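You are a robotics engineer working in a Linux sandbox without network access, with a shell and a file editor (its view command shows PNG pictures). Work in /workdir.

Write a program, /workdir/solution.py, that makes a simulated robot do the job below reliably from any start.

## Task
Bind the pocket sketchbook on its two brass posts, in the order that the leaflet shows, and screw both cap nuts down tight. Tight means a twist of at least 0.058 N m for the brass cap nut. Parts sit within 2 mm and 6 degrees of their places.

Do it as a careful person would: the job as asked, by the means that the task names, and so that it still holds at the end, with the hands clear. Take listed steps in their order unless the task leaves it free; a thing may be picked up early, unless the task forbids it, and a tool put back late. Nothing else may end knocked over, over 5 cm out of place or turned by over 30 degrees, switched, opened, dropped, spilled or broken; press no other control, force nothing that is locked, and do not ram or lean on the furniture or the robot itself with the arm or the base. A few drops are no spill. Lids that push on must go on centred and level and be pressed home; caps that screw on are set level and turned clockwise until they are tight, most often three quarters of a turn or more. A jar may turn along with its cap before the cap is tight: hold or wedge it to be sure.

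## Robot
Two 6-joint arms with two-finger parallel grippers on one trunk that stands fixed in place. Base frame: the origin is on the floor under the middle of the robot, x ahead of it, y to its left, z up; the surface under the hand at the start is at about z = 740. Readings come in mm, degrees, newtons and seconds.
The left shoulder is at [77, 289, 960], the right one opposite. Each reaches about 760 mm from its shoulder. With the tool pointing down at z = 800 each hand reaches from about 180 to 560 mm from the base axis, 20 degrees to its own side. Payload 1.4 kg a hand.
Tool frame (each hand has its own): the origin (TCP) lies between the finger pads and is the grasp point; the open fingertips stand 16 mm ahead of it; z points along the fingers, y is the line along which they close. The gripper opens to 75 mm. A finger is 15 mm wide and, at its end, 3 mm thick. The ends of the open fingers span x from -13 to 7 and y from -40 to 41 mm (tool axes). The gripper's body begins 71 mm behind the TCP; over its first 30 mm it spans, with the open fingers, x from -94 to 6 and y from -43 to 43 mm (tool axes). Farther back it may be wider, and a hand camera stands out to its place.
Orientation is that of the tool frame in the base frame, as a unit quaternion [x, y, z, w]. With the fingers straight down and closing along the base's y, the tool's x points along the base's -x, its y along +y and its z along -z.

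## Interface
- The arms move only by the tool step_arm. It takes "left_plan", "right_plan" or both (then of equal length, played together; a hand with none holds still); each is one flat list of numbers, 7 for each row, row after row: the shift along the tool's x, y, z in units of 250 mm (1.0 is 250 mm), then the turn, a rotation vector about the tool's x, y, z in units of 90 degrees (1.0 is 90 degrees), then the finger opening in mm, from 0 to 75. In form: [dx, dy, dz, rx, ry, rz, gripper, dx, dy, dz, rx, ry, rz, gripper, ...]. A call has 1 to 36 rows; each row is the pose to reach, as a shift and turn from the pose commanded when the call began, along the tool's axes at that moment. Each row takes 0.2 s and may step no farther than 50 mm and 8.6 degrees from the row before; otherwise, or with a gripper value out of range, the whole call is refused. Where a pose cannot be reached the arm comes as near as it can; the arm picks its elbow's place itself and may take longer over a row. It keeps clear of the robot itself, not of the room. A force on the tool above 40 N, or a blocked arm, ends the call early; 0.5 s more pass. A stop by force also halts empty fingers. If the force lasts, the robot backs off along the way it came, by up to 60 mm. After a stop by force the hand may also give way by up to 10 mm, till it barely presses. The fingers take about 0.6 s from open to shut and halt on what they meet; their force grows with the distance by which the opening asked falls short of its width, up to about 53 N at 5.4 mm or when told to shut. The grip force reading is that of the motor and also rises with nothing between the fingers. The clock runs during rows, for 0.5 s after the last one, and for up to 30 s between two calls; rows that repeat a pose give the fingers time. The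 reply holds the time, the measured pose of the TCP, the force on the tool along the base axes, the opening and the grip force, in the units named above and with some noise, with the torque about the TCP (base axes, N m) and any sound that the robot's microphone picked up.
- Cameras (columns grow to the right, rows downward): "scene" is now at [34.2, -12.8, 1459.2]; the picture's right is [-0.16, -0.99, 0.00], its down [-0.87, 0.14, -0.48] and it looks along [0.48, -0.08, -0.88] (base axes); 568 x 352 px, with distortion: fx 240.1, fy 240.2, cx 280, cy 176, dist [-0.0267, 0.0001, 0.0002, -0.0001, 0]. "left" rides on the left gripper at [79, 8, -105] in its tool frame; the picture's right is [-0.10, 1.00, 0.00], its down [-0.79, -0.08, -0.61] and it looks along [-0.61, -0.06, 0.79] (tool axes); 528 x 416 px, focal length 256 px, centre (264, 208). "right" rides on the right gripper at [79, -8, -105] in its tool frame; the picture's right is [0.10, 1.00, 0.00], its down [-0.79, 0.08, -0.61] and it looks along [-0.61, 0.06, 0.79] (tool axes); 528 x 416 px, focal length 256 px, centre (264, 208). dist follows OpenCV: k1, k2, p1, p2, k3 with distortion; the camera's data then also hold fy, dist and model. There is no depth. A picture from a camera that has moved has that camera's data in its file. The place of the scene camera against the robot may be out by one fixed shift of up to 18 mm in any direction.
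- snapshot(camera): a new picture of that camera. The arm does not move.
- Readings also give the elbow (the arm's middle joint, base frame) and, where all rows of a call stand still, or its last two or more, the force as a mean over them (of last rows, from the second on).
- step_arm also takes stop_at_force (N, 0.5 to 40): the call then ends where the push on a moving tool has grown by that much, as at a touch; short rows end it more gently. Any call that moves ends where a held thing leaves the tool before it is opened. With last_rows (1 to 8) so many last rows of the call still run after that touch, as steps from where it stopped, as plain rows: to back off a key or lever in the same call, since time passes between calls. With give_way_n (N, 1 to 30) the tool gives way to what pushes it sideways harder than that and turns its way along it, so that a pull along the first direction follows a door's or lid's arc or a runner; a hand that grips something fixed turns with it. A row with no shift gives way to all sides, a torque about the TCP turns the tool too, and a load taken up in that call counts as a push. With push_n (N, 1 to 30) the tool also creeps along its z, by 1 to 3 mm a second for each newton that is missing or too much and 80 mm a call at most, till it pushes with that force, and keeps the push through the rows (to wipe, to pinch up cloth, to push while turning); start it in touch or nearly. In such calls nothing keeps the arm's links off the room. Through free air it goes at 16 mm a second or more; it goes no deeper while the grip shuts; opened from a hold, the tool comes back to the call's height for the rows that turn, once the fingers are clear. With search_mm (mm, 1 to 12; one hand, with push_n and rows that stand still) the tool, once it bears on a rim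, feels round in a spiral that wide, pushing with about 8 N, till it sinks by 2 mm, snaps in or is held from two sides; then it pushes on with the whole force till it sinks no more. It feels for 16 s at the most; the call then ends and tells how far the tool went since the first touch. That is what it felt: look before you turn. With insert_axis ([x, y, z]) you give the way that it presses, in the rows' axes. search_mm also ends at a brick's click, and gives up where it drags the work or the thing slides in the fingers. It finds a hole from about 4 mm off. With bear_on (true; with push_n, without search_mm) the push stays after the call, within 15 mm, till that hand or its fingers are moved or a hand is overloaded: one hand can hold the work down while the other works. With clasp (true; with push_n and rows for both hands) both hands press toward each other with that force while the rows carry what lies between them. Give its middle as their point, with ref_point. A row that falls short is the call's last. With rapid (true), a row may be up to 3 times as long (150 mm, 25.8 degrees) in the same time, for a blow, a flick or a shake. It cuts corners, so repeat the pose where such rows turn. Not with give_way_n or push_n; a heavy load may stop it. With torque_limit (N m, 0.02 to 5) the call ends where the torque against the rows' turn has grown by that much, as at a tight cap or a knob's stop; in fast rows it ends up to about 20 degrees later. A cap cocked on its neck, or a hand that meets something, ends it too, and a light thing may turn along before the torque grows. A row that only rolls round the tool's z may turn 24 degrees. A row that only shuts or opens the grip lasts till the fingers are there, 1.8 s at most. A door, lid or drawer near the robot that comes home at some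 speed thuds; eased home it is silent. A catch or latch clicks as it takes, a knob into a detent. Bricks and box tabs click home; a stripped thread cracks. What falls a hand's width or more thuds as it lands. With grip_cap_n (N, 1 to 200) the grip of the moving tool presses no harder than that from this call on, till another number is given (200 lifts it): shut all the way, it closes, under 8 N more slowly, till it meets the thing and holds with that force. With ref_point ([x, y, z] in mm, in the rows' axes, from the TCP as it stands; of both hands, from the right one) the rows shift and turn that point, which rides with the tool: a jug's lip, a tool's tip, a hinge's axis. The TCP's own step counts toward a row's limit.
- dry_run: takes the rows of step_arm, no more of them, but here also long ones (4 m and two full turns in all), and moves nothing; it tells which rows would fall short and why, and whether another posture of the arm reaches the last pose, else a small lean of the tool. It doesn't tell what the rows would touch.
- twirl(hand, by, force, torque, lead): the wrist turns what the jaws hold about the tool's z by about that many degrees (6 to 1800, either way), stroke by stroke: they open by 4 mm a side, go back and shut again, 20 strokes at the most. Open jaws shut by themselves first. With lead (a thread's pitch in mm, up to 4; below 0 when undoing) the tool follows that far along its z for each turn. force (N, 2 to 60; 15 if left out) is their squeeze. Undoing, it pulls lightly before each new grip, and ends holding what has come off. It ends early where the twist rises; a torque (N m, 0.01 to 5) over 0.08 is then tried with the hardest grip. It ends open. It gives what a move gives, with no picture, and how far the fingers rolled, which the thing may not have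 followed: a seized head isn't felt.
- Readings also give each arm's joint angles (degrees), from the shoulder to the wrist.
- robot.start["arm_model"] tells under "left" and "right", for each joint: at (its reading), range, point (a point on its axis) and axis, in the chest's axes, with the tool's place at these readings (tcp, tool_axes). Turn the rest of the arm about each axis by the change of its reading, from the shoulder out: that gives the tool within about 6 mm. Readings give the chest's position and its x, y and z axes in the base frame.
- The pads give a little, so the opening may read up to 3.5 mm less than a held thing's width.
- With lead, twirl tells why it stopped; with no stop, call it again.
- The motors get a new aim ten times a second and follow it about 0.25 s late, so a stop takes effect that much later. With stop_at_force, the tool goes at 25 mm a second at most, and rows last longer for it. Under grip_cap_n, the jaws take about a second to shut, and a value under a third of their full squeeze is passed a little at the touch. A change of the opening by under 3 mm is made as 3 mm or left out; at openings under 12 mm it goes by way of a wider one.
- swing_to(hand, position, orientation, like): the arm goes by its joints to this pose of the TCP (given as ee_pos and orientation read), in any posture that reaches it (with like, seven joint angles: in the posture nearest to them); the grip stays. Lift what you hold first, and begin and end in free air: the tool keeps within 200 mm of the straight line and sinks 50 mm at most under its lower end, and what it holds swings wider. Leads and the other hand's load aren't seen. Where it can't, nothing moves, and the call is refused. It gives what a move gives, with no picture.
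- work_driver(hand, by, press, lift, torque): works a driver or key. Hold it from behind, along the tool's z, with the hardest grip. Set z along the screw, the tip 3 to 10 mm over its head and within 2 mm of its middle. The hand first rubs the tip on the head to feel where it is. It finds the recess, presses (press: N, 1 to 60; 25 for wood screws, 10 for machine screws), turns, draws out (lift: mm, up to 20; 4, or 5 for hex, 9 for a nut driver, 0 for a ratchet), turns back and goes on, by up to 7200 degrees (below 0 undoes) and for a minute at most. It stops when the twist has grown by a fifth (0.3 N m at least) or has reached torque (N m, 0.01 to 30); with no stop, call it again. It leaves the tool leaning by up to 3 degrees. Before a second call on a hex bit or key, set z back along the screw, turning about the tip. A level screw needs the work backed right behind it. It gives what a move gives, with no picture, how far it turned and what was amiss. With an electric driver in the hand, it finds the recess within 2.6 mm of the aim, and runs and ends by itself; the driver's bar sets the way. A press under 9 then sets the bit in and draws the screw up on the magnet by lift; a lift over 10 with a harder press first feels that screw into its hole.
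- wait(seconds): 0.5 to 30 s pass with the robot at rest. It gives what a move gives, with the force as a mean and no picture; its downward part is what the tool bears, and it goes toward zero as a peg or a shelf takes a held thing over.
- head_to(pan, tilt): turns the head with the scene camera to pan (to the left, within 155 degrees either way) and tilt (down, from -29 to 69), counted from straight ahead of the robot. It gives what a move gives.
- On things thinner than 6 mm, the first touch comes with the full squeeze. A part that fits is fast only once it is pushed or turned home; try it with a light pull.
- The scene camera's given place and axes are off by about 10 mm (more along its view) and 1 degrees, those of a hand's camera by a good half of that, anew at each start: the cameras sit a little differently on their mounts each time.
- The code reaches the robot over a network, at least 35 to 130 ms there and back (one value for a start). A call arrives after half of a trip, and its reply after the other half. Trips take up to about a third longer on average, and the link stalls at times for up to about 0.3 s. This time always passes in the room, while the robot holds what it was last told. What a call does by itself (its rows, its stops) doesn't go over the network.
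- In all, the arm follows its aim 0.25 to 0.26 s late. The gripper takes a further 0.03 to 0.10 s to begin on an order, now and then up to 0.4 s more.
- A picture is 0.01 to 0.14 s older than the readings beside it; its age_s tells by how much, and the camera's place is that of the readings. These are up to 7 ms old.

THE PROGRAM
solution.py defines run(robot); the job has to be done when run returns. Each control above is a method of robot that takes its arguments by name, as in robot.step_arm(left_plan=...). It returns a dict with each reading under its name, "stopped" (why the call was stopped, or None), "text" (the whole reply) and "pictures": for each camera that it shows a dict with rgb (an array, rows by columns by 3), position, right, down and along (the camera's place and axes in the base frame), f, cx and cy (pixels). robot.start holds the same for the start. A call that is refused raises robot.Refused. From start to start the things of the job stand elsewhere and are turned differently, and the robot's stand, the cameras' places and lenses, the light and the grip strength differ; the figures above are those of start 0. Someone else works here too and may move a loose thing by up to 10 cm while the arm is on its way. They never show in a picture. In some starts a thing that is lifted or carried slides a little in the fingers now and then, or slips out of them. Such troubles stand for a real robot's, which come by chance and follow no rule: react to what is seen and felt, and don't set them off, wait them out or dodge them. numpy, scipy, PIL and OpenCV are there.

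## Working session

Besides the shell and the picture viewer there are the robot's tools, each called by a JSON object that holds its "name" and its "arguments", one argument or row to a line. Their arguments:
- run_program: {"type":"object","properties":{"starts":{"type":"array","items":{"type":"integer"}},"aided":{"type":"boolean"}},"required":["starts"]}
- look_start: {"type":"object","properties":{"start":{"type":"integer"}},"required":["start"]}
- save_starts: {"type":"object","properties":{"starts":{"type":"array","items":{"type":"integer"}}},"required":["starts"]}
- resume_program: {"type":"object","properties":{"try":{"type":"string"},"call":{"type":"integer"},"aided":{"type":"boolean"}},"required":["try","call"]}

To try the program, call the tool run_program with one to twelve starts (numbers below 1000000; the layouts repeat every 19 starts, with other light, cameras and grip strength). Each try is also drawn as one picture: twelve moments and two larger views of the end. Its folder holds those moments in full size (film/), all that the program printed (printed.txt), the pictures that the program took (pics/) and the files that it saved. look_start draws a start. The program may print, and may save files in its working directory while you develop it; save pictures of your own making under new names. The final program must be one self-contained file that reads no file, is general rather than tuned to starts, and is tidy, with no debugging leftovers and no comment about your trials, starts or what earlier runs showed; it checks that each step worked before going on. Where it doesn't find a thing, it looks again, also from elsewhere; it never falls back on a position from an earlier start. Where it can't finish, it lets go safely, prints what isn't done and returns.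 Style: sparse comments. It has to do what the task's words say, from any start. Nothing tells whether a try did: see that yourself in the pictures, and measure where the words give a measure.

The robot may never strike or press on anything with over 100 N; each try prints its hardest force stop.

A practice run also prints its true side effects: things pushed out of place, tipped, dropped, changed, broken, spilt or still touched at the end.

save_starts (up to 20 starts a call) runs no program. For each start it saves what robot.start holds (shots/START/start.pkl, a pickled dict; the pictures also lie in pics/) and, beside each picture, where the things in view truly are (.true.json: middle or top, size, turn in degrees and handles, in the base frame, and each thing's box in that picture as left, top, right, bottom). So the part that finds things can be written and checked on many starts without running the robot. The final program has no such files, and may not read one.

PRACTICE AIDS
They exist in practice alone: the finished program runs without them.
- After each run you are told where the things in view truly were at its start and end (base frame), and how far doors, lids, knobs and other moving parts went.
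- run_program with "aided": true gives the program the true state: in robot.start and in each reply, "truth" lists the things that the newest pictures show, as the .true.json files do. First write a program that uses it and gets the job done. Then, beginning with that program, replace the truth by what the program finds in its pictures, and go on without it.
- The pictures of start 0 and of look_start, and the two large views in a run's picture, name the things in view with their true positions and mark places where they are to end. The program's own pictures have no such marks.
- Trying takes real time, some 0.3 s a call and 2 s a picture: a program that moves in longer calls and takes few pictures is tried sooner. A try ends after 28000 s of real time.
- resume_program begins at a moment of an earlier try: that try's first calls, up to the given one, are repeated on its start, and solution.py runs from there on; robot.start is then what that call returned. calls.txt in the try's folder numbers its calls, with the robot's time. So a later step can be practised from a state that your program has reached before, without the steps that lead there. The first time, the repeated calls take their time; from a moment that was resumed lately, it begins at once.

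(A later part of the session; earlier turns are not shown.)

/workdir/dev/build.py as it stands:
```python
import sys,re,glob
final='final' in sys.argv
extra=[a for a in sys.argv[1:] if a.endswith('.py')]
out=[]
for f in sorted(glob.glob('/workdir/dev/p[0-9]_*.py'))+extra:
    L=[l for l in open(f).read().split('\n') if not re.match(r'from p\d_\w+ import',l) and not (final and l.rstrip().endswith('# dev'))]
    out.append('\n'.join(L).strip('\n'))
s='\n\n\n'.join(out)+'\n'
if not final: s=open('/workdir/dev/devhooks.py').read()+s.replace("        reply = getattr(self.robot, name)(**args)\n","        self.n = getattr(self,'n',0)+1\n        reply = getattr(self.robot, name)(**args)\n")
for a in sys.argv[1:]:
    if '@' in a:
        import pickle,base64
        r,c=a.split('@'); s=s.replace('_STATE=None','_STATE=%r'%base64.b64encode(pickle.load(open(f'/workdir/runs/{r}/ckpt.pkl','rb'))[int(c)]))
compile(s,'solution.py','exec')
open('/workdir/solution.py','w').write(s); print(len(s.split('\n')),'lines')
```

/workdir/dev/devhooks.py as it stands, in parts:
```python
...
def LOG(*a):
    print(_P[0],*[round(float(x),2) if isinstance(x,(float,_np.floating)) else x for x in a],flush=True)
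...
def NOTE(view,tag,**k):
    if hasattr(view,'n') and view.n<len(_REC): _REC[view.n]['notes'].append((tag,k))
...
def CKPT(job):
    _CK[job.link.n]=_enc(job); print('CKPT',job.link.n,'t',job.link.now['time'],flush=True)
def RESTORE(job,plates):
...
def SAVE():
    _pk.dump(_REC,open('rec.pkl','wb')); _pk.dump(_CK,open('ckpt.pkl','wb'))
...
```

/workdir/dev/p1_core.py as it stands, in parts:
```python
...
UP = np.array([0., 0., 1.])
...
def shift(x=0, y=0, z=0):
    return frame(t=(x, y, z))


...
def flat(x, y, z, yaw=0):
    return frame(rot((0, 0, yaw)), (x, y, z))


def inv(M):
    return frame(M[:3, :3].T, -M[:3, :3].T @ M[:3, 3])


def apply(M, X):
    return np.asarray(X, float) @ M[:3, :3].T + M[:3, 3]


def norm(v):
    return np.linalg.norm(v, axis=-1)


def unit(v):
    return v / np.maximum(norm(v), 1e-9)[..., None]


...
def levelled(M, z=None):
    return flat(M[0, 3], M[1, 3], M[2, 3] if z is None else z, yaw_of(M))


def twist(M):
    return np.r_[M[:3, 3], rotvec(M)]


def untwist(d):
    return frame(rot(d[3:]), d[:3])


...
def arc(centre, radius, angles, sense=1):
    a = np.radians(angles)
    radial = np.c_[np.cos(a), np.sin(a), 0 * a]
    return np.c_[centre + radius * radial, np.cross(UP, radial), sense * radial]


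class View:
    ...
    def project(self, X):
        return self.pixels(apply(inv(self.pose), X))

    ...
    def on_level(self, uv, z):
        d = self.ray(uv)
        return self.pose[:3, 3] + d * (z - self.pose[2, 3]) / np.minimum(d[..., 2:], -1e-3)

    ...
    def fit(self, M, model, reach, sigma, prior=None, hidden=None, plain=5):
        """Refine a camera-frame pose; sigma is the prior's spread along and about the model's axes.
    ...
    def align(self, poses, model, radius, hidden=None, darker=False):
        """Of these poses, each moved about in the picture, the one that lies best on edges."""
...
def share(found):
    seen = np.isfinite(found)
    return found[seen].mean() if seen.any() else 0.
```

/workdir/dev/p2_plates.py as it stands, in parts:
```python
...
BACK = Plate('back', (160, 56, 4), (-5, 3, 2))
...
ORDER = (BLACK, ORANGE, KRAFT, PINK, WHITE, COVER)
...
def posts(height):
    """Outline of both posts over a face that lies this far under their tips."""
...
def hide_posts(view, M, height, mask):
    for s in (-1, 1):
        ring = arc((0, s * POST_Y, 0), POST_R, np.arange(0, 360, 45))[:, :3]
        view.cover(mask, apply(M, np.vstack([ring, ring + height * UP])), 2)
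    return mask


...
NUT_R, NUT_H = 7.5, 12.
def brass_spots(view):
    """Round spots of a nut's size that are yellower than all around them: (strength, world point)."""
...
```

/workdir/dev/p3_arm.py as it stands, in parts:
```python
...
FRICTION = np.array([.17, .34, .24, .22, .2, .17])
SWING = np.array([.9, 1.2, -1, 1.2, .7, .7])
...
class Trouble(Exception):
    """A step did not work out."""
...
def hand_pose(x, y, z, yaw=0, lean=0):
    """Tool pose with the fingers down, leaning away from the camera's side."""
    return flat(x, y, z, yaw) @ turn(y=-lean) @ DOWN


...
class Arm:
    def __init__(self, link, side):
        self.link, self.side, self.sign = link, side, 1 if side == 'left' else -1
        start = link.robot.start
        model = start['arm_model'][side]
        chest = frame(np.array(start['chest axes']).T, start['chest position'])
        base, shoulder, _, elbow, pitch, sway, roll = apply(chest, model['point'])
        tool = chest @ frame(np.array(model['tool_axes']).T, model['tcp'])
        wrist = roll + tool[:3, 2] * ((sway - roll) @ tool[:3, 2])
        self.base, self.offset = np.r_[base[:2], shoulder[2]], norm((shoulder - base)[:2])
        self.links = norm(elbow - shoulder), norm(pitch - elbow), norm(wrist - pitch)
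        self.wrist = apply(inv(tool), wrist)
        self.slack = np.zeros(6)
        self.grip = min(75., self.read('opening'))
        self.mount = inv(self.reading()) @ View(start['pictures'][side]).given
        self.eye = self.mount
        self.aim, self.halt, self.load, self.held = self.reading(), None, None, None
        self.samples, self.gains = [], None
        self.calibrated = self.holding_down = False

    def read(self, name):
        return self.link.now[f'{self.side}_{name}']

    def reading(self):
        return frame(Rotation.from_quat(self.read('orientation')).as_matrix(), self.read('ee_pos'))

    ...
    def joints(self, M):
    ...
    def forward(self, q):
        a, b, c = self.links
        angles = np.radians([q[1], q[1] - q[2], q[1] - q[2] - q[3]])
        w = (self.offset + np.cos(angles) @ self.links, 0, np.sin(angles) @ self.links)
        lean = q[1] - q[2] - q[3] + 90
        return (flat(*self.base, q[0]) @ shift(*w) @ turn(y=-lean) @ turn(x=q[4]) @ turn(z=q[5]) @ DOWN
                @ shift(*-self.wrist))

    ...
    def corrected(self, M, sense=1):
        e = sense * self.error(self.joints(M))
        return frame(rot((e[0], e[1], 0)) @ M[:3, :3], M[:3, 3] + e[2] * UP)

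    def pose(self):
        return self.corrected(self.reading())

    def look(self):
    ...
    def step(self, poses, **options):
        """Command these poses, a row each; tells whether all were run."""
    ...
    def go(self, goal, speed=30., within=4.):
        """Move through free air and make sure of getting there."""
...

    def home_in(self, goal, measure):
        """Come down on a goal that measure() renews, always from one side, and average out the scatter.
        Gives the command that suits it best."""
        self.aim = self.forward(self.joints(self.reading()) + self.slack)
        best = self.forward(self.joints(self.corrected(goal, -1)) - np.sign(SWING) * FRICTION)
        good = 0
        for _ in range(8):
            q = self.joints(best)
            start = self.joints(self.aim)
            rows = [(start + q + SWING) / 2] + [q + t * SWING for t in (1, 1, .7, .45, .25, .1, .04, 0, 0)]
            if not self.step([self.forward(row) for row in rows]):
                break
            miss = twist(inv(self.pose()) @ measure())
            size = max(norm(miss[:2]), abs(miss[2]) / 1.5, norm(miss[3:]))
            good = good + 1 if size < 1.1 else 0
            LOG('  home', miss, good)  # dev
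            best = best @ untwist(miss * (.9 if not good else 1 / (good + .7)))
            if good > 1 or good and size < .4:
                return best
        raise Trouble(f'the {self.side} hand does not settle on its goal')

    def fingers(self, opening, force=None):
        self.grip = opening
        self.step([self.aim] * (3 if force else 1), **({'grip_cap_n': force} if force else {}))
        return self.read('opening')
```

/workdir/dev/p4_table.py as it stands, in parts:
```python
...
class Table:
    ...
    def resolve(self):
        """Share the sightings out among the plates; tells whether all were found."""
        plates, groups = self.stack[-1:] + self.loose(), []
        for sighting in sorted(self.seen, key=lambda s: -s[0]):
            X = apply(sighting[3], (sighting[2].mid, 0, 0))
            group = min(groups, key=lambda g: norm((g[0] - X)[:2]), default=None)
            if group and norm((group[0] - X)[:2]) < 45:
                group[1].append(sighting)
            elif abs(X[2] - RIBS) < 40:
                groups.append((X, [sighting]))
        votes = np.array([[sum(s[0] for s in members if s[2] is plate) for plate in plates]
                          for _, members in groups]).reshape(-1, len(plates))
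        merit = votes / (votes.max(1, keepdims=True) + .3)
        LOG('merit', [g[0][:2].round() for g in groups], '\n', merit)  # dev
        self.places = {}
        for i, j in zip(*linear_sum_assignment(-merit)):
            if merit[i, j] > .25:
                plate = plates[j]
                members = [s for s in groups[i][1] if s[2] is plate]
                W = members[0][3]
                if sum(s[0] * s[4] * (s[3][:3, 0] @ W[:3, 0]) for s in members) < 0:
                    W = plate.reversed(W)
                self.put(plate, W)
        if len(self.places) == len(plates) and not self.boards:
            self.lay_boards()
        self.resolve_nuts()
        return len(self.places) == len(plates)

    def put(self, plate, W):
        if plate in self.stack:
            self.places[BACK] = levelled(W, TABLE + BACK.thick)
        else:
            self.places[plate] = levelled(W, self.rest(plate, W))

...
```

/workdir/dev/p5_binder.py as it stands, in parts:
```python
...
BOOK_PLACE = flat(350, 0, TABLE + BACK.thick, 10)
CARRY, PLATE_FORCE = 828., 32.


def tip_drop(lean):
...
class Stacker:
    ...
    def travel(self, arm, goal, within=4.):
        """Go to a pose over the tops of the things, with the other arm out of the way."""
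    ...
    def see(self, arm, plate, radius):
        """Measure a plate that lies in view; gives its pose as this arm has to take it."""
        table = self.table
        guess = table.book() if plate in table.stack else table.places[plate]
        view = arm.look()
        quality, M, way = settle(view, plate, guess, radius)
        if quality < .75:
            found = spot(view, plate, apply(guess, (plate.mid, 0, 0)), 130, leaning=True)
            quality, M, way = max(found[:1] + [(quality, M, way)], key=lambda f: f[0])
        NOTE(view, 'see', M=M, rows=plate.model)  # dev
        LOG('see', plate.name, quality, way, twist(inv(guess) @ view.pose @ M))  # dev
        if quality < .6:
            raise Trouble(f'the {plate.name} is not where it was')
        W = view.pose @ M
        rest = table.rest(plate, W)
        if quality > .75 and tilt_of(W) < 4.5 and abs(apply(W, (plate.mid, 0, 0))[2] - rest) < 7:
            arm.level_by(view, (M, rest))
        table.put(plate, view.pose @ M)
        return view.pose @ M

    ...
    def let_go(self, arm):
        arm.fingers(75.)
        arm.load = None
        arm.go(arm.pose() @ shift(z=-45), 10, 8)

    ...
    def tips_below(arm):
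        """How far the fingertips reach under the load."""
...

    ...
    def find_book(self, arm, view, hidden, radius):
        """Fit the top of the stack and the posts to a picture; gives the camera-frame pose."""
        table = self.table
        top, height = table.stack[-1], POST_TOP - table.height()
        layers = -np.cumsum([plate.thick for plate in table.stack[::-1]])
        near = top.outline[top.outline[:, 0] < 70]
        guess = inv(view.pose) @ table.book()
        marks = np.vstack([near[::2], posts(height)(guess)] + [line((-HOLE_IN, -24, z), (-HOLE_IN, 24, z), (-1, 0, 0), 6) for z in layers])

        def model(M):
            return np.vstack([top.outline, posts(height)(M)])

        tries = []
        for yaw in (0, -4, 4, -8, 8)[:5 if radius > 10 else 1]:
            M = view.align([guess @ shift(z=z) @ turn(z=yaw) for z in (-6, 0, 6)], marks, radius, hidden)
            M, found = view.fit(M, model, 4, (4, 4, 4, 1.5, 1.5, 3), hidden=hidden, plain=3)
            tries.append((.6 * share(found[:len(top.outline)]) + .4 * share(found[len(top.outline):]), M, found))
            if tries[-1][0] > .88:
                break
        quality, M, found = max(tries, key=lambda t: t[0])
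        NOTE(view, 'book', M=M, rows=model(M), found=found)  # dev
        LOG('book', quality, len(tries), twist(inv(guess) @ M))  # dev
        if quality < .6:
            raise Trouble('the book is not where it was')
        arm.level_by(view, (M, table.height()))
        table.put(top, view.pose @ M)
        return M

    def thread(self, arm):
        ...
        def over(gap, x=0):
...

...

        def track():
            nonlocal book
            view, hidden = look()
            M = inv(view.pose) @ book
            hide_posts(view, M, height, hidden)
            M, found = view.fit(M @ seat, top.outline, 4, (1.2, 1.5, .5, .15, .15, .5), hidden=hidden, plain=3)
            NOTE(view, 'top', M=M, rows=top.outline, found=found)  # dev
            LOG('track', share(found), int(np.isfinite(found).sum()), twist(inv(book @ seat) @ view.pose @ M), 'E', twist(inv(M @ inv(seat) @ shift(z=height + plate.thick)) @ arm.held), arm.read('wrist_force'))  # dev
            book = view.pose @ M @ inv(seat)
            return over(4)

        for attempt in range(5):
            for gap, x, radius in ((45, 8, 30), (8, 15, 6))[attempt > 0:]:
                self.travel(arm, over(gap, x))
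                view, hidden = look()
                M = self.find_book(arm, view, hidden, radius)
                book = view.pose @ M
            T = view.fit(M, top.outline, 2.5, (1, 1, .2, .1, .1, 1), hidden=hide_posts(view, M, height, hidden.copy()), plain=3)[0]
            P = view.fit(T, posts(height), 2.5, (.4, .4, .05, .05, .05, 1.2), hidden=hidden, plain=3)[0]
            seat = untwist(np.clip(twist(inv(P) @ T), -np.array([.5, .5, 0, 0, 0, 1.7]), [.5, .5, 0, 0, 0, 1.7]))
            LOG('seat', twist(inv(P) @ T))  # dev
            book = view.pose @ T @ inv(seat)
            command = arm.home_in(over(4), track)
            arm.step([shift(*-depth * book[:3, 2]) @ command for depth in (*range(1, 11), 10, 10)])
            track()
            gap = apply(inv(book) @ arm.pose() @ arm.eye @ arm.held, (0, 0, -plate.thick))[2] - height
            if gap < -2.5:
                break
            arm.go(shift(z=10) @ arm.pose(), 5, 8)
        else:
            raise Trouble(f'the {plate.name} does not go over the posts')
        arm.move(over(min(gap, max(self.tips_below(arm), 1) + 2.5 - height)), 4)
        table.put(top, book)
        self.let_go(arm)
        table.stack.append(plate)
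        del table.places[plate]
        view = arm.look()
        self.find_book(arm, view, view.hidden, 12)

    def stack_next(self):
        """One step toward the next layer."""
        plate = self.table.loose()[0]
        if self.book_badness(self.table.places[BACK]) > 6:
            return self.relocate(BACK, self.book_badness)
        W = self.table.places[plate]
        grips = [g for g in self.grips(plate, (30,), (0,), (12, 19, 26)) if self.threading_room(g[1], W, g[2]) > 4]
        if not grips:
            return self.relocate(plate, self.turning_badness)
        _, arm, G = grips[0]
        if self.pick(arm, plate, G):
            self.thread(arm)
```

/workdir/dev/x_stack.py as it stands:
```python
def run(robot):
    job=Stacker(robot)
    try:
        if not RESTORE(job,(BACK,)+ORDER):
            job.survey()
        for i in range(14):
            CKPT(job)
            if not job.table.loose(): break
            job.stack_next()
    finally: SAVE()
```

View /workdir/tmp/a.png

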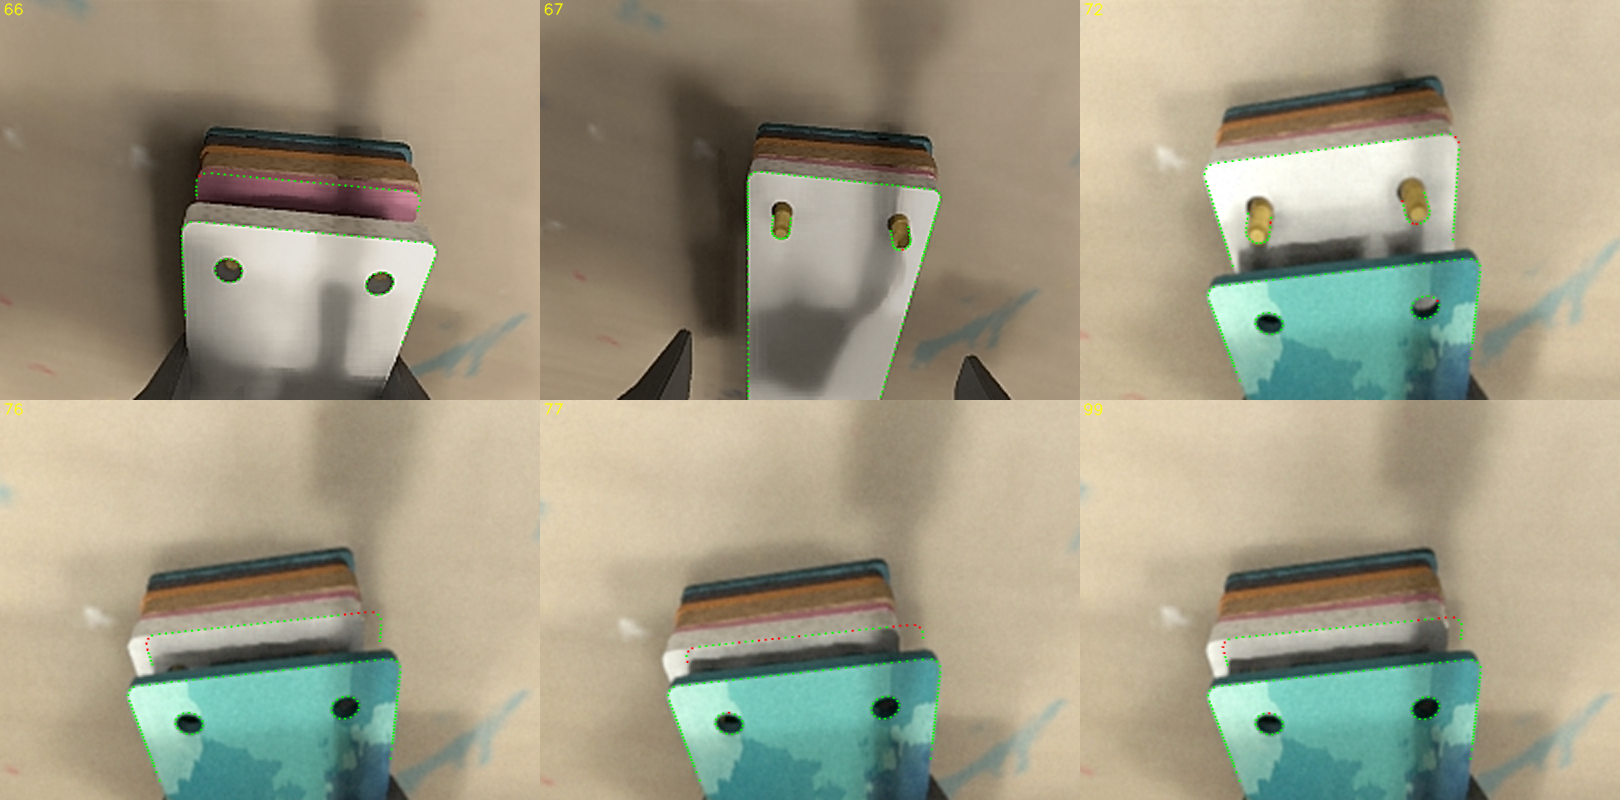

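```bash
cd /workdir && python3 - <<'E'
s=open('dev/p3_arm.py').read()
old=s[s.index("    def home_in(self"):s.index("    def fingers(self")]
new='''    def stroke(self, goal, size=1.):
        """Come down slowly on a pose, each joint always from the same side, and learn how far they trail."""
        q = self.joints(self.corrected(goal, -1))
        self.strokes = self.strokes * (norm(q - self.joints(self.reading())) < 12)
        start = self.joints(self.reading()) + self.slack
        self.aim, q = self.forward(start), q + self.trail
        top = q + size * SWING
        n = int(max(abs(top - start).max() / 2.5, 1)) + 1
        rows = [start + (top - start) * k / n for k in range(1, n + 1)]
        rows += [q + t * size * SWING for t in (1, .7, .45, .25, .1, .04, 0, 0)]
        if not self.step([self.forward(row) for row in rows]):
            raise Trouble(f'the {self.side} arm was stopped: {self.halt}')
        self.strokes = min(self.strokes + 1, 4)
        self.trail += (np.clip(q - self.joints(self.reading()), -.6, .6) - self.trail) / (self.strokes + .3)

    def plunge(self, start, depth, **options):
        """After a stroke, go on from this pose straight down, a millimetre a row."""
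        first = self.forward(self.joints(self.corrected(start, -1)) + self.trail)
        down = self.corrected(levelled(start), -1)[:3, :3] @ levelled(start)[:3, :3].T @ -UP
        return self.step([shift(*d * down) @ first for d in (*np.linspace(1, depth, int(depth)), depth, depth)], **options)

'''
new=new.replace("        down = self.corrected(levelled(start), -1)[:3, :3] @ levelled(start)[:3, :3].T @ -UP\n","")
new=new.replace("[shift(*d * down) @ first for","[shift(z=-d) @ first for")
s=s.replace(old,new)
s=s.replace("        self.slack = np.zeros(6)\n","        self.slack, self.trail, self.strokes = np.zeros(6), -.7 * np.sign(SWING) * FRICTION, 0\n")
open('dev/p3_arm.py','w').write(s)
s=open('dev/p5_binder.py').read()
old=s[s.index("        def track():"):s.index("    def stack_next(self):")]
new='''        def track():
            nonlocal book
            view, hidden = look()
            M = inv(view.pose) @ book @ seat
            hide_posts(view, M, height, hidden)
            spread = (1.2, 1.5, .5, .15, .15, .5)
            fits = [view.fit(M, top.outline, 4, spread, hidden=hidden, plain=3)]
            if share(fits[0][1]) < .92:
                fits += [view.fit(M @ shift(*d), top.outline, 4, spread, hidden=hidden, plain=3)
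                         for d in ((0, -2.5), (0, 2.5), (-1.5, -2), (1.5, -2), (-1.5, 2), (1.5, 2))]
            M, found = max(fits, key=lambda f: np.nansum(f[1]) - 2 * np.sum(f[1] == 0))
            NOTE(view, 'top', M=M, rows=top.outline, found=found)  # dev
            LOG('track', share(found), int(np.isfinite(found).sum()), twist(inv(book @ seat) @ view.pose @ M)[[0, 1, 2, 5]], 'E', twist(inv(M @ inv(seat) @ shift(z=height + plate.thick)) @ arm.held), arm.read('wrist_force'))  # dev
            book = view.pose @ M @ inv(seat)
            return twist(inv(book @ shift(z=height + plate.thick)) @ view.pose @ arm.held)

        self.travel(arm, over(45, 8))
        view, hidden = look()
        book = self.find_book(arm, view, hidden, 30)
        for _ in range(5):
            arm.stroke(over(8, 15))
            view, hidden = look()
            book = self.find_book(arm, view, hidden, 8)
            M = inv(view.pose) @ book
            T = view.fit(M, top.outline, 2.5, (1, 1, .2, .1, .1, 1), hidden=hide_posts(view, M, height, hidden.copy()), plain=3)[0]
            P = view.fit(T, posts(height), 2.5, (.4, .4, .05, .05, .05, 1.2), hidden=hidden, plain=3)[0]
            seat = untwist(np.clip(twist(inv(P) @ T), -PLAY, PLAY))
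            book = view.pose @ T @ inv(seat)
            for k in range(6):
                arm.stroke(over(4.5))
                miss = track()
                if norm(miss[:2]) + .3 * abs(miss[5]) < (1.2 if k else .5) and abs(miss[2] - 4.5) < 2 and norm(miss[3:5]) < 1.5:
                    break
            arm.plunge(over(4.5), 10.5)
            gap = track()[2]
            if gap < -2.5:
                break
            arm.go(shift(z=12) @ arm.pose(), 5, 8)
        else:
            raise Trouble(f'the {plate.name} does not go over the posts')
        rest = max(self.tips_below(arm), 0) + 4 - height
        if gap > rest + 1:
            arm.plunge(over(gap), gap - rest)
        LOG('release', self.tips_below(arm), twist(inv(over(rest)) @ arm.pose()), arm.read('wrist_force'))  # dev
        table.put(top, book)
        self.let_go(arm)
        table.stack.append(plate)
        del table.places[plate]
        view = arm.look()
        self.find_book(arm, view, view.hidden, 24)

'''
s=s.replace(old,new)
s=s.replace("""        table.put(top, view.pose @ M)
        return M
""","""        table.put(top, view.pose @ M)
        return view.pose @ M
""").replace("gives the camera-frame pose.","gives its pose as this arm has to take it.")
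s=s.replace("CARRY, PLATE_FORCE = 828., 32.\n","CARRY, PLATE_FORCE = 828., 32.\nPLAY = np.array([.5, .5, 0, 0, 0, 1.7])\n")
open('dev/p5_binder.py','w').write(s)
s=open('dev/p4_table.py').read()
s=s.replace("""        LOG('merit', [g[0][:2].round() for g in groups], '\\n', merit)  # dev
""","")
s=s.replace("""                plate = plates[j]
""","""                plate = plates[j]
                LOG('  found', plate.name, groups[i][0].round(), merit[i, j])  # dev
""")
open('dev/p4_table.py','w').write(s)
E
python3 dev/build.py dev/x_stack.py
```

```text
1222 lines
```

{"name": "run_program", "arguments": {
  "starts": [2,5,1,12]
}}

```text
start 2: the program ran to its end; ended at 364 s after 218 calls; force stops 0; side effects: none; picture: runs/015_start2/film.png
truly, at the start (base frame, mm): sketchbook back middle [397.0, 15.0, 762.0], turned 14.0 degrees; black page block middle [481.0, -365.0, 759.0], turned 0.0 degrees; orange divider middle [481.0, 310.0, 756.0], turned 9.0 degrees; kraft page block middle [462.0, 393.0, 759.0], turned 9.0 degrees; pink divider middle [486.0, -280.0, 756.0], turned 0.0 degrees; white page block middle [484.0, -195.0, 759.0], turned 180.0 degrees; painted cover middle [491.0, 226.0, 757.0], turned 9.0 degrees; brass cap nut middle [370.0, 283.0, 752.0], turned 169.0 degrees; brass cap nut middle [352.0, -369.0, 752.0], turned -145.0 degrees; pages board middle [452.0, -280.0, 747.0], turned -90.0 degrees; cover board middle [448.0, 305.0, 747.0], turned -81.0 degrees
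truly, at the end (base frame, mm): sketchbook back middle [396.0, 14.0, 762.0], turned 13.0 degrees; black page block middle [395.0, 13.0, 748.0], turned 13.0 degrees; orange divider middle [400.0, 14.0, 753.0], turned 13.0 degrees; kraft page block middle [395.0, 12.0, 759.0], turned 12.0 degrees; pink divider middle [400.0, 14.0, 764.0], turned 13.0 degrees; white page block middle [394.0, 15.0, 769.0], turned 14.0 degrees; painted cover middle [396.0, 13.0, 775.0], turned 13.0 degrees; brass cap nut middle [370.0, 283.0, 752.0], turned 169.0 degrees; brass cap nut middle [352.0, -369.0, 752.0], turned -145.0 degrees; pages board middle [452.0, -280.0, 747.0], turned -90.0 degrees; cover board middle [448.0, 305.0, 747.0], turned -81.0 degrees; binding leaflet middle [743.0, 38.0, 873.0], turned -88.0 degrees
p60 c165 width 53.2 27.8
p61 c170 held 0.99 [-0.16  0.51  0.21  0.05  0.19  0.36]
p62 c173 book 0.98 1 [-0.76 -0.81  0.85 -1.86 -0.31 -0.38]
p62 c173   level right [1.77 0.64] -1.04 had [-4.96 -1.65 -3.96]
p63 c175 book 0.97 1 [ 1.64 -1.47  0.16 -1.3  -1.45 -0.48]
p63 c175   level right [1.02 1.66] -1.2 had [-4.41 -1.78 -3.99]
p64 c177 track 0.96 47 [-0.2  -1.44 -0.    0.08] E [-1.22  1.15  2.29 -0.1   0.25 -0.15] [0.3, -0.6, -1.1]
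p65 c179 track 1.0 51 [ 0.44  0.17 -0.1   0.06] E [-0.32 -1.17  3.16 -0.62 -0.18 -0.05] [1.1, 1.1, 0.0]
p66 c181 track 0.96 46 [-0.01  0.12  0.51 -0.2 ] E [-1.28 -0.39  0.63 -0.65  0.17 -0.2 ] [0.9, 2.5, -1.1]
p67 c183 track 1.0 49 [-0.56  0.03 -0.17  0.18] E [-0.6  -0.36  2.91 -0.48  0.27 -0.38] [0.0, -0.1, -0.3]
p68 c185 track 0.95 42 [ 0.22 -0.05  0.01  0.01] E [-0.04  0.21 -6.54 -0.52 -0.11 -0.38] [0.2, 0.2, 0.9]
p68 c185 release -0.42 [ 0.64 -0.28  0.44  0.71  0.02  0.27] [-0.3, 0.0, -0.6]
p69 c189 book 0.96 1 [-1.62  1.39  0.18 -0.51  0.86 -0.26]
p69 c189   level right [ 0.66 -0.75] 0.15 had [-3.88 -1.57 -3.92]
CKPT 189 t 320.3
p70 c192 see painted cover 0.95 0.61 [-2.08 -1.6  -1.21  0.17  0.03  0.01]
p70 c192   level left [-0.16 -0.05] 1.21 had [-1.47  1.57 -1.14]
p71 c194 see painted cover 0.96 0.62 [ 0.39  1.8  -0.77  0.19  0.3   0.18]
p71 c194   level left [-0.15 -0.32] 0.89 had [-1.53  1.59 -0.57]
p71 c194 down [-2.03 -0.86  0.6   0.23 -0.1   0.33] [-0.8, 0.6, 0.6]
p71 c194 width 55.2 28.7
p72 c199 held 0.95 [ 0.66 -2.5  -0.09 -0.53  0.1   1.05]
p73 c203 book 0.94 1 [  0.34 -10.69  -0.5   -1.81   1.39   0.29]
p73 c203   level left [ 2.03 -1.03] 1.74 had [ 0.18  2.27 -2.35]
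p74 c205 book 0.9 1 [-0.91 -1.22  0.24 -1.79  2.06 -0.42]
p74 c205   level left [ 2.14 -1.7 ] 1.62 had [ 0.4   2.45 -2.15]
p75 c207 track 1.0 50 [-0.36 -1.12 -0.07 -0.15] E [1.37 2.86 3.12 0.1  0.12 0.28] [-0.1, -0.5, 0.8]
p76 c209 track 0.9 42 [-0.19 -0.16  0.05 -0.21] E [-1.7  -0.06  2.56 -0.09  0.23 -0.08] [-0.8, 1.4, 0.0]
p77 c211 track 1.0 44 [ 0.29 -0.16 -0.15 -0.03] E [-1.5   0.37  3.57  0.27  0.34 -0.24] [0.7, 0.5, 1.0]
p78 c213 track 1.0 46 [0.13 0.21 0.08 0.02] E [-0.93  0.24  3.99 -0.07  0.23 -0.51] [0.4, -0.2, -0.9]
p79 c215 track 0.84 19 [ 2.38 -2.    0.1  -0.23] E [-2.8   1.53 -4.38 -0.47  0.11 -0.37] [-1.4, -0.1, 0.7]
p79 c215 release 3.88 [ 3.04  1.32  0.73  0.58 -0.04  0.25] [-1.4, -0.1, 0.7]
p80 c218 book 0.89 1 [-1.43  2.71  0.02  0.74 -0.58  1.3 ]
p80 c218   level left [-0.84  0.44] -0.22 had [ 1.31  1.45 -0.94]
CKPT 218 t 364.2

start 5: the program ran to its end; ended at 390 s after 229 calls; force stops 0; side effects: none; picture: runs/015_start5/film.png
truly, at the start (base frame, mm): sketchbook back middle [430.0, 43.0, 762.0], turned 55.0 degrees; black page block middle [381.0, -365.0, 759.0], turned 0.0 degrees; orange divider middle [398.0, 320.0, 756.0], turned 2.0 degrees; kraft page block middle [389.0, 404.0, 759.0], turned 2.0 degrees; pink divider middle [386.0, -280.0, 756.0], turned 0.0 degrees; white page block middle [384.0, -195.0, 759.0], turned 180.0 degrees; painted cover middle [397.0, 234.0, 757.0], turned 2.0 degrees; brass cap nut middle [292.0, 366.0, 752.0], turned 4.0 degrees; brass cap nut middle [271.0, -242.0, 752.0], turned 124.0 degrees; cover board middle [364.0, 318.0, 747.0], turned -88.0 degrees; pages board middle [352.0, -280.0, 747.0], turned -90.0 degrees; binding leaflet middle [674.0, 63.0, 873.0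], turned -84.0 degrees
truly, at the end (base frame, mm): sketchbook back middle [413.0, 18.0, 762.0], turned 9.0 degrees; black page block middle [412.0, 17.0, 748.0], turned 9.0 degrees; orange divider middle [417.0, 18.0, 753.0], turned 9.0 degrees; kraft page block middle [412.0, 17.0, 759.0], turned 9.0 degrees; pink divider middle [418.0, 17.0, 764.0], turned 9.0 degrees; white page block middle [412.0, 15.0, 769.0], turned 8.0 degrees; painted cover middle [413.0, 16.0, 775.0], turned 8.0 degrees; brass cap nut middle [271.0, -242.0, 752.0], turned 124.0 degrees; pages board middle [352.0, -280.0, 747.0], turned -90.0 degrees; binding leaflet middle [674.0, 63.0, 873.0], turned -84.0 degrees; cover board middle [364.0, 318.0, 747.0], turned -88.0 degrees
 -0.18 had [-1.57 -0.68 -0.46]
p60 c177 down [ 0.8   1.83 -1.91 -0.31  0.08  0.12] [-0.2, -2.3, 4.1]
p60 c177 width 53.2 28.4
p61 c182 held 0.99 [ 0.43 -0.25 -0.28 -0.18 -0.09 -0.05]
p62 c185 book 0.96 1 [ 1.38 -1.7   0.23 -0.86 -0.87 -0.71]
p62 c185   level right [0.71 0.99] -0.73 had [-0.33 -0.5  -2.16]
p63 c187 book 0.9 1 [ 0.48 -0.7  -0.24 -0.75  0.11 -0.19]
p63 c187   level right [ 0.76 -0.  ] 0.37 had [-0.09 -0.28 -2.23]
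p64 c189 track 0.98 55 [-0.22 -0.19  0.18 -0.28] E [ 0.02  1.29  3.38  0.02 -0.03  0.11] [-1.5, -0.7, 0.0]
p65 c191 track 1.0 52 [-0.08  0.06 -0.04  0.07] E [-0.07 -0.41  1.9  -0.18  0.08 -0.32] [-1.5, -1.9, 0.4]
p66 c193 track 1.0 52 [ 0.17 -0.34  0.04  0.01] E [-0.15 -0.4   0.87 -0.16 -0.13 -0.08] [-0.1, 2.2, -0.3]
p67 c195 track 0.98 53 [-0.3   0.05  0.04 -0.04] E [-1.16 -0.21  4.05 -0.18  0.22  0.02] [-1.4, -0.2, 0.4]
p68 c197 track 0.95 44 [ 0.2   0.14 -0.02 -0.13] E [-0.02 -0.16 -5.83 -0.21 -0.15 -0.09] [-0.3, -0.8, 0.4]
p68 c197 release -0.66 [-1.71 -0.82 -6.21  0.1  -0.18  0.36] [0.9, 1.1, 2.8]
p69 c201 book 0.91 1 [-1.43  1.82  0.39  0.03  0.07  0.6 ]
p69 c201   level right [-0.02 -0.07] -0.37 had [-0.12 -0.34 -2.34]
CKPT 201 t 346.3
p70 c205 see painted cover 0.99 0.54 [-1.02  0.27 -0.53  0.01 -0.1   0.24]
p70 c205   level left [-0.01  0.1 ] 0.51 had [ 1.37  0.45 -0.21]
p71 c207 see painted cover 0.99 0.67 [-0.26  0.53 -0.46 -0.12  0.02  0.08]
p71 c207   level left [ 0.12 -0.02] 0.47 had [ 1.36  0.49 -0.01]
p71 c207 down [ 1.74  0.95  0.31 -0.19  0.26 -0.13] [-1.3, 0.3, 0.3]
p71 c207 width 55.2 29.2
p72 c213 held 1.0 [ 0.62  1.96 -0.05  0.12  0.02 -1.08]
p73 c216 book 0.95 1 [-1.02 -8.93 -0.9  -2.66  0.98 -1.16]
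p73 c216   level left [ 2.77 -0.6 ] 1.83 had [ 2.08 -0.4  -1.85]
p74 c218 book 0.94 1 [-0.64 -1.94 -0.71 -2.68  0.49 -0.42]
p74 c218   level left [ 2.72 -0.15] 1.25 had [ 2.12 -0.38 -1.97]
p75 c220 track 0.96 45 [-0.58 -0.75  0.2  -0.23] E [-0.3   0.56  4.06  0.16  0.03  0.15] [-0.2, 1.1, -0.4]
p76 c222 track 1.0 50 [-0.36 -0.46 -0.03 -0.07] E [ 0.79 -1.23  5.54 -0.37 -0.1   0.09] [-0.8, 0.3, 0.1]
p77 c224 track 1.0 46 [-0.03  0.16  0.01  0.07] E [-0.29  0.94  4.07  0.4   0.27 -0.49] [0.5, 0.4, 0.2]
p78 c226 track 1.0 36 [ 0.28 -0.62  0.03  0.18] E [-0.69  0.2  -4.3  -0.21 -0.08 -0.63] [1.4, 0.0, 1.1]
p78 c226 release 5.16 [ 1.19 -0.06  2.23  0.44 -0.09  0.58] [1.4, 0.0, 1.1]
p79 c229 book 0.95 1 [ 0.27  1.56  0.18  0.82 -0.35  0.08]
p79 c229   level left [-0.86  0.23] -0.26 had [ 3.2  -0.46 -1.61]
CKPT 229 t 389.5

start 1: the program ran to its end; ended at 462 s after 264 calls; force stops 0; side effects: none; picture: runs/015_start1/film.png
truly, at the start (base frame, mm): sketchbook back middle [520.0, -113.0, 762.0], turned 154.0 degrees; black page block middle [481.0, -465.0, 759.0], turned 0.0 degrees; orange divider middle [498.0, 201.0, 756.0], turned 5.0 degrees; kraft page block middle [485.0, 285.0, 759.0], turned 5.0 degrees; pink divider middle [486.0, -380.0, 756.0], turned 0.0 degrees; white page block middle [484.0, -295.0, 759.0], turned 180.0 degrees; painted cover middle [502.0, 116.0, 757.0], turned 5.0 degrees; brass cap nut middle [296.0, 160.0, 746.0], turned -167.0 degrees; brass cap nut middle [403.0, -242.0, 746.0], turned -95.0 degrees; pages board middle [452.0, -380.0, 747.0], turned -90.0 degrees; cover board middle [464.0, 198.0, 747.0], turned -85.0 degrees
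truly, at the end (base frame, mm): sketchbook back middle [414.0, 4.0, 762.0], turned 12.0 degrees; black page block middle [413.0, 3.0, 748.0], turned 11.0 degrees; orange divider middle [418.0, 4.0, 753.0], turned 11.0 degrees; kraft page block middle [412.0, 3.0, 759.0], turned 12.0 degrees; pink divider middle [418.0, 4.0, 764.0], turned 12.0 degrees; white page block middle [413.0, 2.0, 769.0], turned 11.0 degrees; painted cover middle [414.0, 3.0, 775.0], turned 12.0 degrees; brass cap nut middle [296.0, 160.0, 746.0], turned -167.0 degrees; brass cap nut middle [403.0, -242.0, 746.0], turned -95.0 degrees; cover board middle [464.0, 198.0, 747.0], turned -85.0 degrees; pages board middle [452.0, -380.0, 747.0], turned -90.0 degrees; binding leaflet middle [749.0, -48.0, 873.0], turned -89.0 degrees
-3.27]
p72 c214 see white page block 0.98 1.01 [ 0.41  1.76  0.48 -0.15 -0.01  0.28]
p72 c214   level left [ 0.08 -0.13] -0.49 had [ 1.48 -0.65 -4.01]
p72 c214 down [-1.76  0.11 -0.54 -0.08 -0.34 -0.04] [-1.9, 2.9, 1.0]
p72 c214 width 53.2 28.4
p73 c219 held 0.99 [ 0.52 -0.1  -0.98 -0.35 -0.2   0.16]
p74 c222 book 0.94 1 [-0.76 -4.89 -0.24 -1.51  1.42 -2.24]
p74 c222   level left [ 1.77 -1.1 ] 1.32 had [ 1.39 -1.32 -1.97]
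p75 c224 book 0.87 1 [-2.74 -2.32 -0.93 -1.81  0.6  -0.38]
p75 c224   level left [ 1.89 -0.27] 1.5 had [ 1.58 -1.23 -2.29]
p76 c226 track 1.0 56 [-0.24 -1.12  0.37 -0.27] E [ 0.4   0.37  4.81 -0.1   0.03  0.51] [-0.3, 1.2, -0.2]
p77 c228 track 1.0 55 [-0.25 -0.12  0.18 -0.1 ] E [0.05 0.96 3.75 0.23 0.16 0.08] [-1.4, 1.0, -0.1]
p78 c230 track 0.91 43 [ 0.37 -0.39 -0.29  0.18] E [-0.56  0.8  -6.15  0.22  0.17 -0.31] [-0.5, 0.4, 0.5]
p78 c230 release -0.7 [ 0.43  0.06 -0.   -0.11  0.29  0.37] [1.5, 0.0, 0.0]
p79 c234 book 0.92 1 [ 0.02  1.21  1.45  0.92 -0.51 -0.4 ]
p79 c234   level left [-1.    0.35] -1.64 had [ 2.3  -1.64 -1.35]
CKPT 234 t 418.8
p80 c236 see painted cover 0.96 0.55 [ 2.85  5.3  -1.32  0.71 -0.05  0.18]
p80 c236   level left [-0.71  0.  ] 1.37 had [ 1.66 -0.75 -1.01]
p81 c238 see painted cover 0.97 0.66 [-0.52 -0.13 -1.27  0.54  0.01 -0.  ]
p81 c238   level left [-0.54 -0.04] 1.28 had [ 1.5  -0.69 -0.86]
p81 c238 down [ 0.66 -0.63 -0.02 -0.25  0.24 -0.29] [-1.3, 1.1, 0.8]
p81 c238 width 55.2 30.3
p82 c244 held 0.98 [ 0.04 -0.97  0.1  -0.24  0.06  0.28]
p83 c249 book 0.94 1 [ 1.71  2.2   0.71  1.75 -0.56  0.6 ]
p83 c249   level left [-1.82  0.26] -1.07 had [ 2.35 -1.7  -1.42]
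p84 c251 book 0.93 1 [-1.56 -1.03  0.39  1.47  0.19 -0.27]
p84 c251   level left [-1.42 -0.43] -0.29 had [ 2.05 -1.43 -1.47]
p85 c253 track 0.93 43 [-0.36 -0.26 -0.07  0.02] E [-0.36  0.63  1.93  0.41  0.29  0.09] [-3.5, 3.8, -0.4]
p86 c255 track 0.88 43 [ 0.1  -0.16  0.04  0.12] E [-0.53  1.43  2.04  0.46  0.09 -0.22] [-0.8, 1.0, 0.8]
p87 c257 track 0.98 45 [-0.07  0.09  0.05 -0.19] E [-0.43  0.28  2.25  0.12  0.16  0.17] [0.0, 1.0, -0.4]
p88 c259 track 1.0 45 [ 0.07  0.28 -0.11 -0.11] E [-0.52  0.04  3.55  0.16  0.09  0.19] [0.0, 0.4, 1.2]
p89 c261 track 1.0 30 [0.65 0.   0.07 0.27] E [-0.64 -0.41 -6.99  0.14  0.07 -0.37] [0.5, -0.3, 0.5]
p89 c261 release 3.86 [ 1.43 -0.63  3.67 -0.03  0.08  0.35] [0.5, -0.3, 0.5]
p90 c264 book 0.9 1 [-0.46 -0.73  0.04 -0.67 -0.07 -0.48]
p90 c264   level left [0.65 0.19] -0.08 had [ 0.85 -1.56 -1.88]
CKPT 264 t 461.6

start 12: the program crashed; ended at 57 s after 26 calls; force stops 0; side effects: none; picture: runs/015_start12/film.png
truly, at the start (base frame, mm): sketchbook back middle [565.0, -42.0, 762.0], turned 144.0 degrees; black page block middle [581.0, -415.0, 759.0], turned 0.0 degrees; orange divider middle [563.0, 255.0, 756.0], turned -2.0 degrees; kraft page block middle [562.0, 340.0, 759.0], turned -2.0 degrees; pink divider middle [586.0, -330.0, 756.0], turned 0.0 degrees; white page block middle [584.0, -245.0, 759.0], turned 180.0 degrees; painted cover middle [556.0, 170.0, 757.0], turned -2.0 degrees; brass cap nut middle [396.0, 213.0, 752.0], turned 97.0 degrees; brass cap nut middle [522.0, -176.0, 746.0], turned 169.0 degrees; pages board middle [552.0, -330.0, 747.0], turned -90.0 degrees; cover board middle [529.0, 257.0, 747.0], turned -92.0 degrees
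truly, at the end (base frame, mm): sketchbook back middle [565.0, -42.0, 762.0], turned 144.0 degrees; black page block middle [581.0, -415.0, 759.0], turned 0.0 degrees; orange divider middle [563.0, 255.0, 756.0], turned -2.0 degrees; kraft page block middle [562.0, 340.0, 759.0], turned -2.0 degrees; pink divider middle [586.0, -330.0, 756.0], turned 0.0 degrees; white page block middle [584.0, -245.0, 759.0], turned 180.0 degrees; painted cover middle [556.0, 170.0, 757.0], turned -2.0 degrees; brass cap nut middle [396.0, 213.0, 752.0], turned 97.0 degrees; brass cap nut middle [522.0, -176.0, 746.0], turned 169.0 degrees; pages board middle [552.0, -330.0, 747.0], turned -90.0 degrees; cover board middle [529.0, 257.0, 747.0], turned -92.0 degrees; binding leaflet middle [889.0, -37.0, 873.0], turned -99.0 degrees
p0 c3 calibrate left 0.97 [-0.36  0.25 -5.   -0.34  0.02  0.54]
p1 c4   level left [ 0.03 -0.18] 9.58 had [0. 0. 0.]
p2 c6   level left [-0.54 -1.89] -3.28 had [ 0.03 -0.14  6.55]
p3 c8   level left [-1.69  0.02] -1.81 had [-0.72 -0.64  5.18]
p5 c13 calibrate right 0.99 [ 0.49 -5.31 -7.26 -0.17  0.27  0.49]
p6 c14   level right [-0.58 -3.11] 9.88 had [0. 0. 0.]
p7 c16   level right [-0.07 -1.49] 0.1 had [-0.27 -2.43  8.81]
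p8 c18   level right [ 1.74 -1.62] -3.67 had [ 1.66 -2.46  9.07]
p9 c20   found white page block [ 567. -245.  763.] 0.88
p9 c20   found pink divider [ 572. -329.  754.] 0.83
p9 c20   found orange divider [554. 251. 757.] 0.85
p9 c20   found back [570. -59. 738.] 0.93
p9 c20   found painted cover [549. 167. 757.] 0.63
p9 c20   found black page block [ 569. -415.  757.] 0.75
p9 c20   found kraft page block [552. 336. 763.] 0.75
p9 c20 nuts 1.02@393,211 0.54@518,-191 0.14@505,293 0.09@319,96 0.05@325,173 0.05@372,485
CKPT 20 t 40.6
p9 c20 relocate back 14.33 right 70.0 [ 0. 10.  0.] to [377.05 -86.98 744.  ] 10.0
p10 c23 see back 1.0 0.68 [ 12.88  28.27 -32.7    7.83  -3.31  -0.04]
CKPT 23 t 50.6
p10 c23 relocate back 7.89 right 90.0 [ 0. -6.  0.] to [377.05 -11.98 744.  ] 10.0
p10 c23   HALT row 4 (row 4: joint 4 at its end (1 is at the shoulder); short by 3.0 mm and 1.0 degrees)
Traceback (most recent call last):
  File "solution.py", line 1220, in run
    job.stack_next()
    ~~~~~~~~~~~~~~^^
  File "solution.py", line 1202, in stack_next
    return self.relocate(BACK, self.book_badness)
           ~~~~~~~~~~~~~^^^^^^^^^^^^^^^^^^^^^^^^^
  File "solution.py", line 1089, in relocate
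    if self.pick(arm, plate, G):
       ~~~~~~~~~^^^^^^^^^^^^^^^
  File "solution.py", line 994, in pick
    self.travel(arm, self.reachable(arm, W @ lift @ G @ shift(z=-back)))
    ~~~~~~~~~~~^^^^^^^^^^^^^^^^^^^^^^^^^^^^^^^^^^^^^^^^^^^^^^^^^^^^^^^^^
  File "solution.py", line 925, in travel
    arm.go(goal, within=within)
    ~~~~~~^^^^^^^^^^^^^^^^^^^^^
  File "solution.py", line 688, in go
    raise Trouble(f'the {self.side} arm does not reach its goal')
<run_path>.Trouble: the right arm does not reach its goal
```

```bash
cd /workdir
cat >> dev/p2_plates.py <<'E'


NUT_SHAPE = np.vstack([arc(z * UP, r, np.arange(0, 360, 10))[:, :3]
                       for r, z in ((6.4, -6), (NUT_R, -4.9), (NUT_R, 4.9), (6.4, 6))])


def nut_outline(M):
    """The nut's silhouette as a camera at this relative pose sees it."""
    X = apply(M, NUT_SHAPE)
    V = NUT_SHAPE[cv2.convexHull((1000 * X[:, :2] / X[:, 2:]).astype(np.float32), returnPoints=False).ravel()]
    V = np.vstack([V, V[:1]])
    ray = unit(inv(M)[:3, 3])
    run = np.r_[0, np.cumsum(norm(np.cross(np.diff(V, axis=0), ray)))]
    at = np.linspace(0, run[-1], 48, endpoint=False)
    P, Q, R = (np.c_[[np.interp(at + d, run, V[:, k], period=run[-1]) for k in range(3)]].T for d in (0, -.3, .3))
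    return np.c_[P, unit(R - Q), unit(np.outer(P @ ray, ray) - P)]
E
cat > dev/x_nut1.py <<'E'
def run(robot):
    job=Stacker(robot)
    try:
        RESTORE(job,(BACK,)+ORDER)
        T=job.table
        for arm,N in zip(job.arms,sorted(T.nuts[:2],key=lambda N:-N[1,3])):
            X=N[:3,3]; arm.grip=45.
            for h in (70,30,14):
                job.travel(arm,hand_pose(*X[:2],X[2]+11+h))
                v=arm.look()
                sp=[s for s in brass_spots(v) if norm((s[1]-X)[:2])<25]
                if sp: X=np.r_[v.on_level(v.project(sp[0][1]),752)[:2],752]
                M=inv(v.pose)@flat(*X)
                M=v.align([M],nut_outline(M),8)
                M,f=v.fit(M,nut_outline,3,(3,3,3,.5,.5,.1),plain=3)
                NOTE(v,'nut',M=M,rows=nut_outline(M),found=f)
                W=v.pose@M; LOG('nut',share(f),W[:3,3],X)
                X=np.r_[v.on_level(v.project(W[:3,3]),752)[:2],752]
            arm.stroke(hand_pose(*X[:2],X[2]+11),.6)
            arm.look()
            LOG('down',arm.pose()[:3,3]-X,arm.read('wrist_force'))
            LOG('width',arm.fingers(0.,25))
            arm.look()
            arm.go(shift(z=30)@arm.pose(),8)
            arm.look()
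        CKPT(job)
    finally: SAVE()
E
python3 dev/build.py dev/x_nut1.py 015_start2@218
```

```text
1255 lines
```

{"name": "resume_program", "arguments": {
  "try": "015_start2",
  "call": 218
}}

```text
start 2: the program crashed; ended at 364 s after 0 calls; force stops 0; side effects: none; picture: runs/016_start2/film.png
truly, at the start (base frame, mm): sketchbook back middle [397.0, 15.0, 762.0], turned 14.0 degrees; black page block middle [481.0, -365.0, 759.0], turned 0.0 degrees; orange divider middle [481.0, 310.0, 756.0], turned 9.0 degrees; kraft page block middle [462.0, 393.0, 759.0], turned 9.0 degrees; pink divider middle [486.0, -280.0, 756.0], turned 0.0 degrees; white page block middle [484.0, -195.0, 759.0], turned 180.0 degrees; painted cover middle [491.0, 226.0, 757.0], turned 9.0 degrees; brass cap nut middle [370.0, 283.0, 752.0], turned 169.0 degrees; brass cap nut middle [352.0, -369.0, 752.0], turned -145.0 degrees; pages board middle [452.0, -280.0, 747.0], turned -90.0 degrees; cover board middle [448.0, 305.0, 747.0], turned -81.0 degrees
truly, at the end (base frame, mm): sketchbook back middle [396.0, 14.0, 762.0], turned 13.0 degrees; black page block middle [395.0, 13.0, 748.0], turned 13.0 degrees; orange divider middle [400.0, 14.0, 753.0], turned 13.0 degrees; kraft page block middle [395.0, 12.0, 759.0], turned 12.0 degrees; pink divider middle [400.0, 14.0, 764.0], turned 13.0 degrees; white page block middle [394.0, 15.0, 769.0], turned 14.0 degrees; painted cover middle [396.0, 13.0, 775.0], turned 13.0 degrees; brass cap nut middle [370.0, 283.0, 752.0], turned 169.0 degrees; brass cap nut middle [352.0, -369.0, 752.0], turned -145.0 degrees; pages board middle [452.0, -280.0, 747.0], turned -90.0 degrees; cover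 board middle [448.0, 305.0, 747.0], turned -81.0 degrees; binding leaflet middle [743.0, 38.0, 873.0], turned -88.0 degrees
Traceback (most recent call last):
  File "solution.py", line 1229, in run
    job=Stacker(robot)
  File "solution.py", line 910, in __init__
    self.arms = [Arm(self.link, side) for side in ('left', 'right')]
                 ~~~^^^^^^^^^^^^^^^^^
  File "solution.py", line 555, in __init__
    self.mount = inv(self.reading()) @ View(start['pictures'][side]).given
                                            ~~~~~~~~~~~~~~~~~^^^^^^
KeyError: 'right'
```

```bash
cd /workdir && cat >> dev/devhooks.py <<'E'
def PATCH(robot):
    P=robot.start.setdefault('pictures',{})
    for s in('left','right'):
        P.setdefault(s,dict(rgb=_np.zeros((8,8,3),'uint8'),f=1,cx=0,cy=0,right=[1,0,0],down=[0,1,0],along=[0,0,1],position=[0,0,0]))
_b.PATCH=PATCH
E
sed -i 's/^    job=Stacker(robot)/    PATCH(robot); job=Stacker(robot)/' dev/x_nut1.py dev/x_stack.py; python3 dev/build.py dev/x_nut1.py 015_start2@218
```

```text
1260 lines
```

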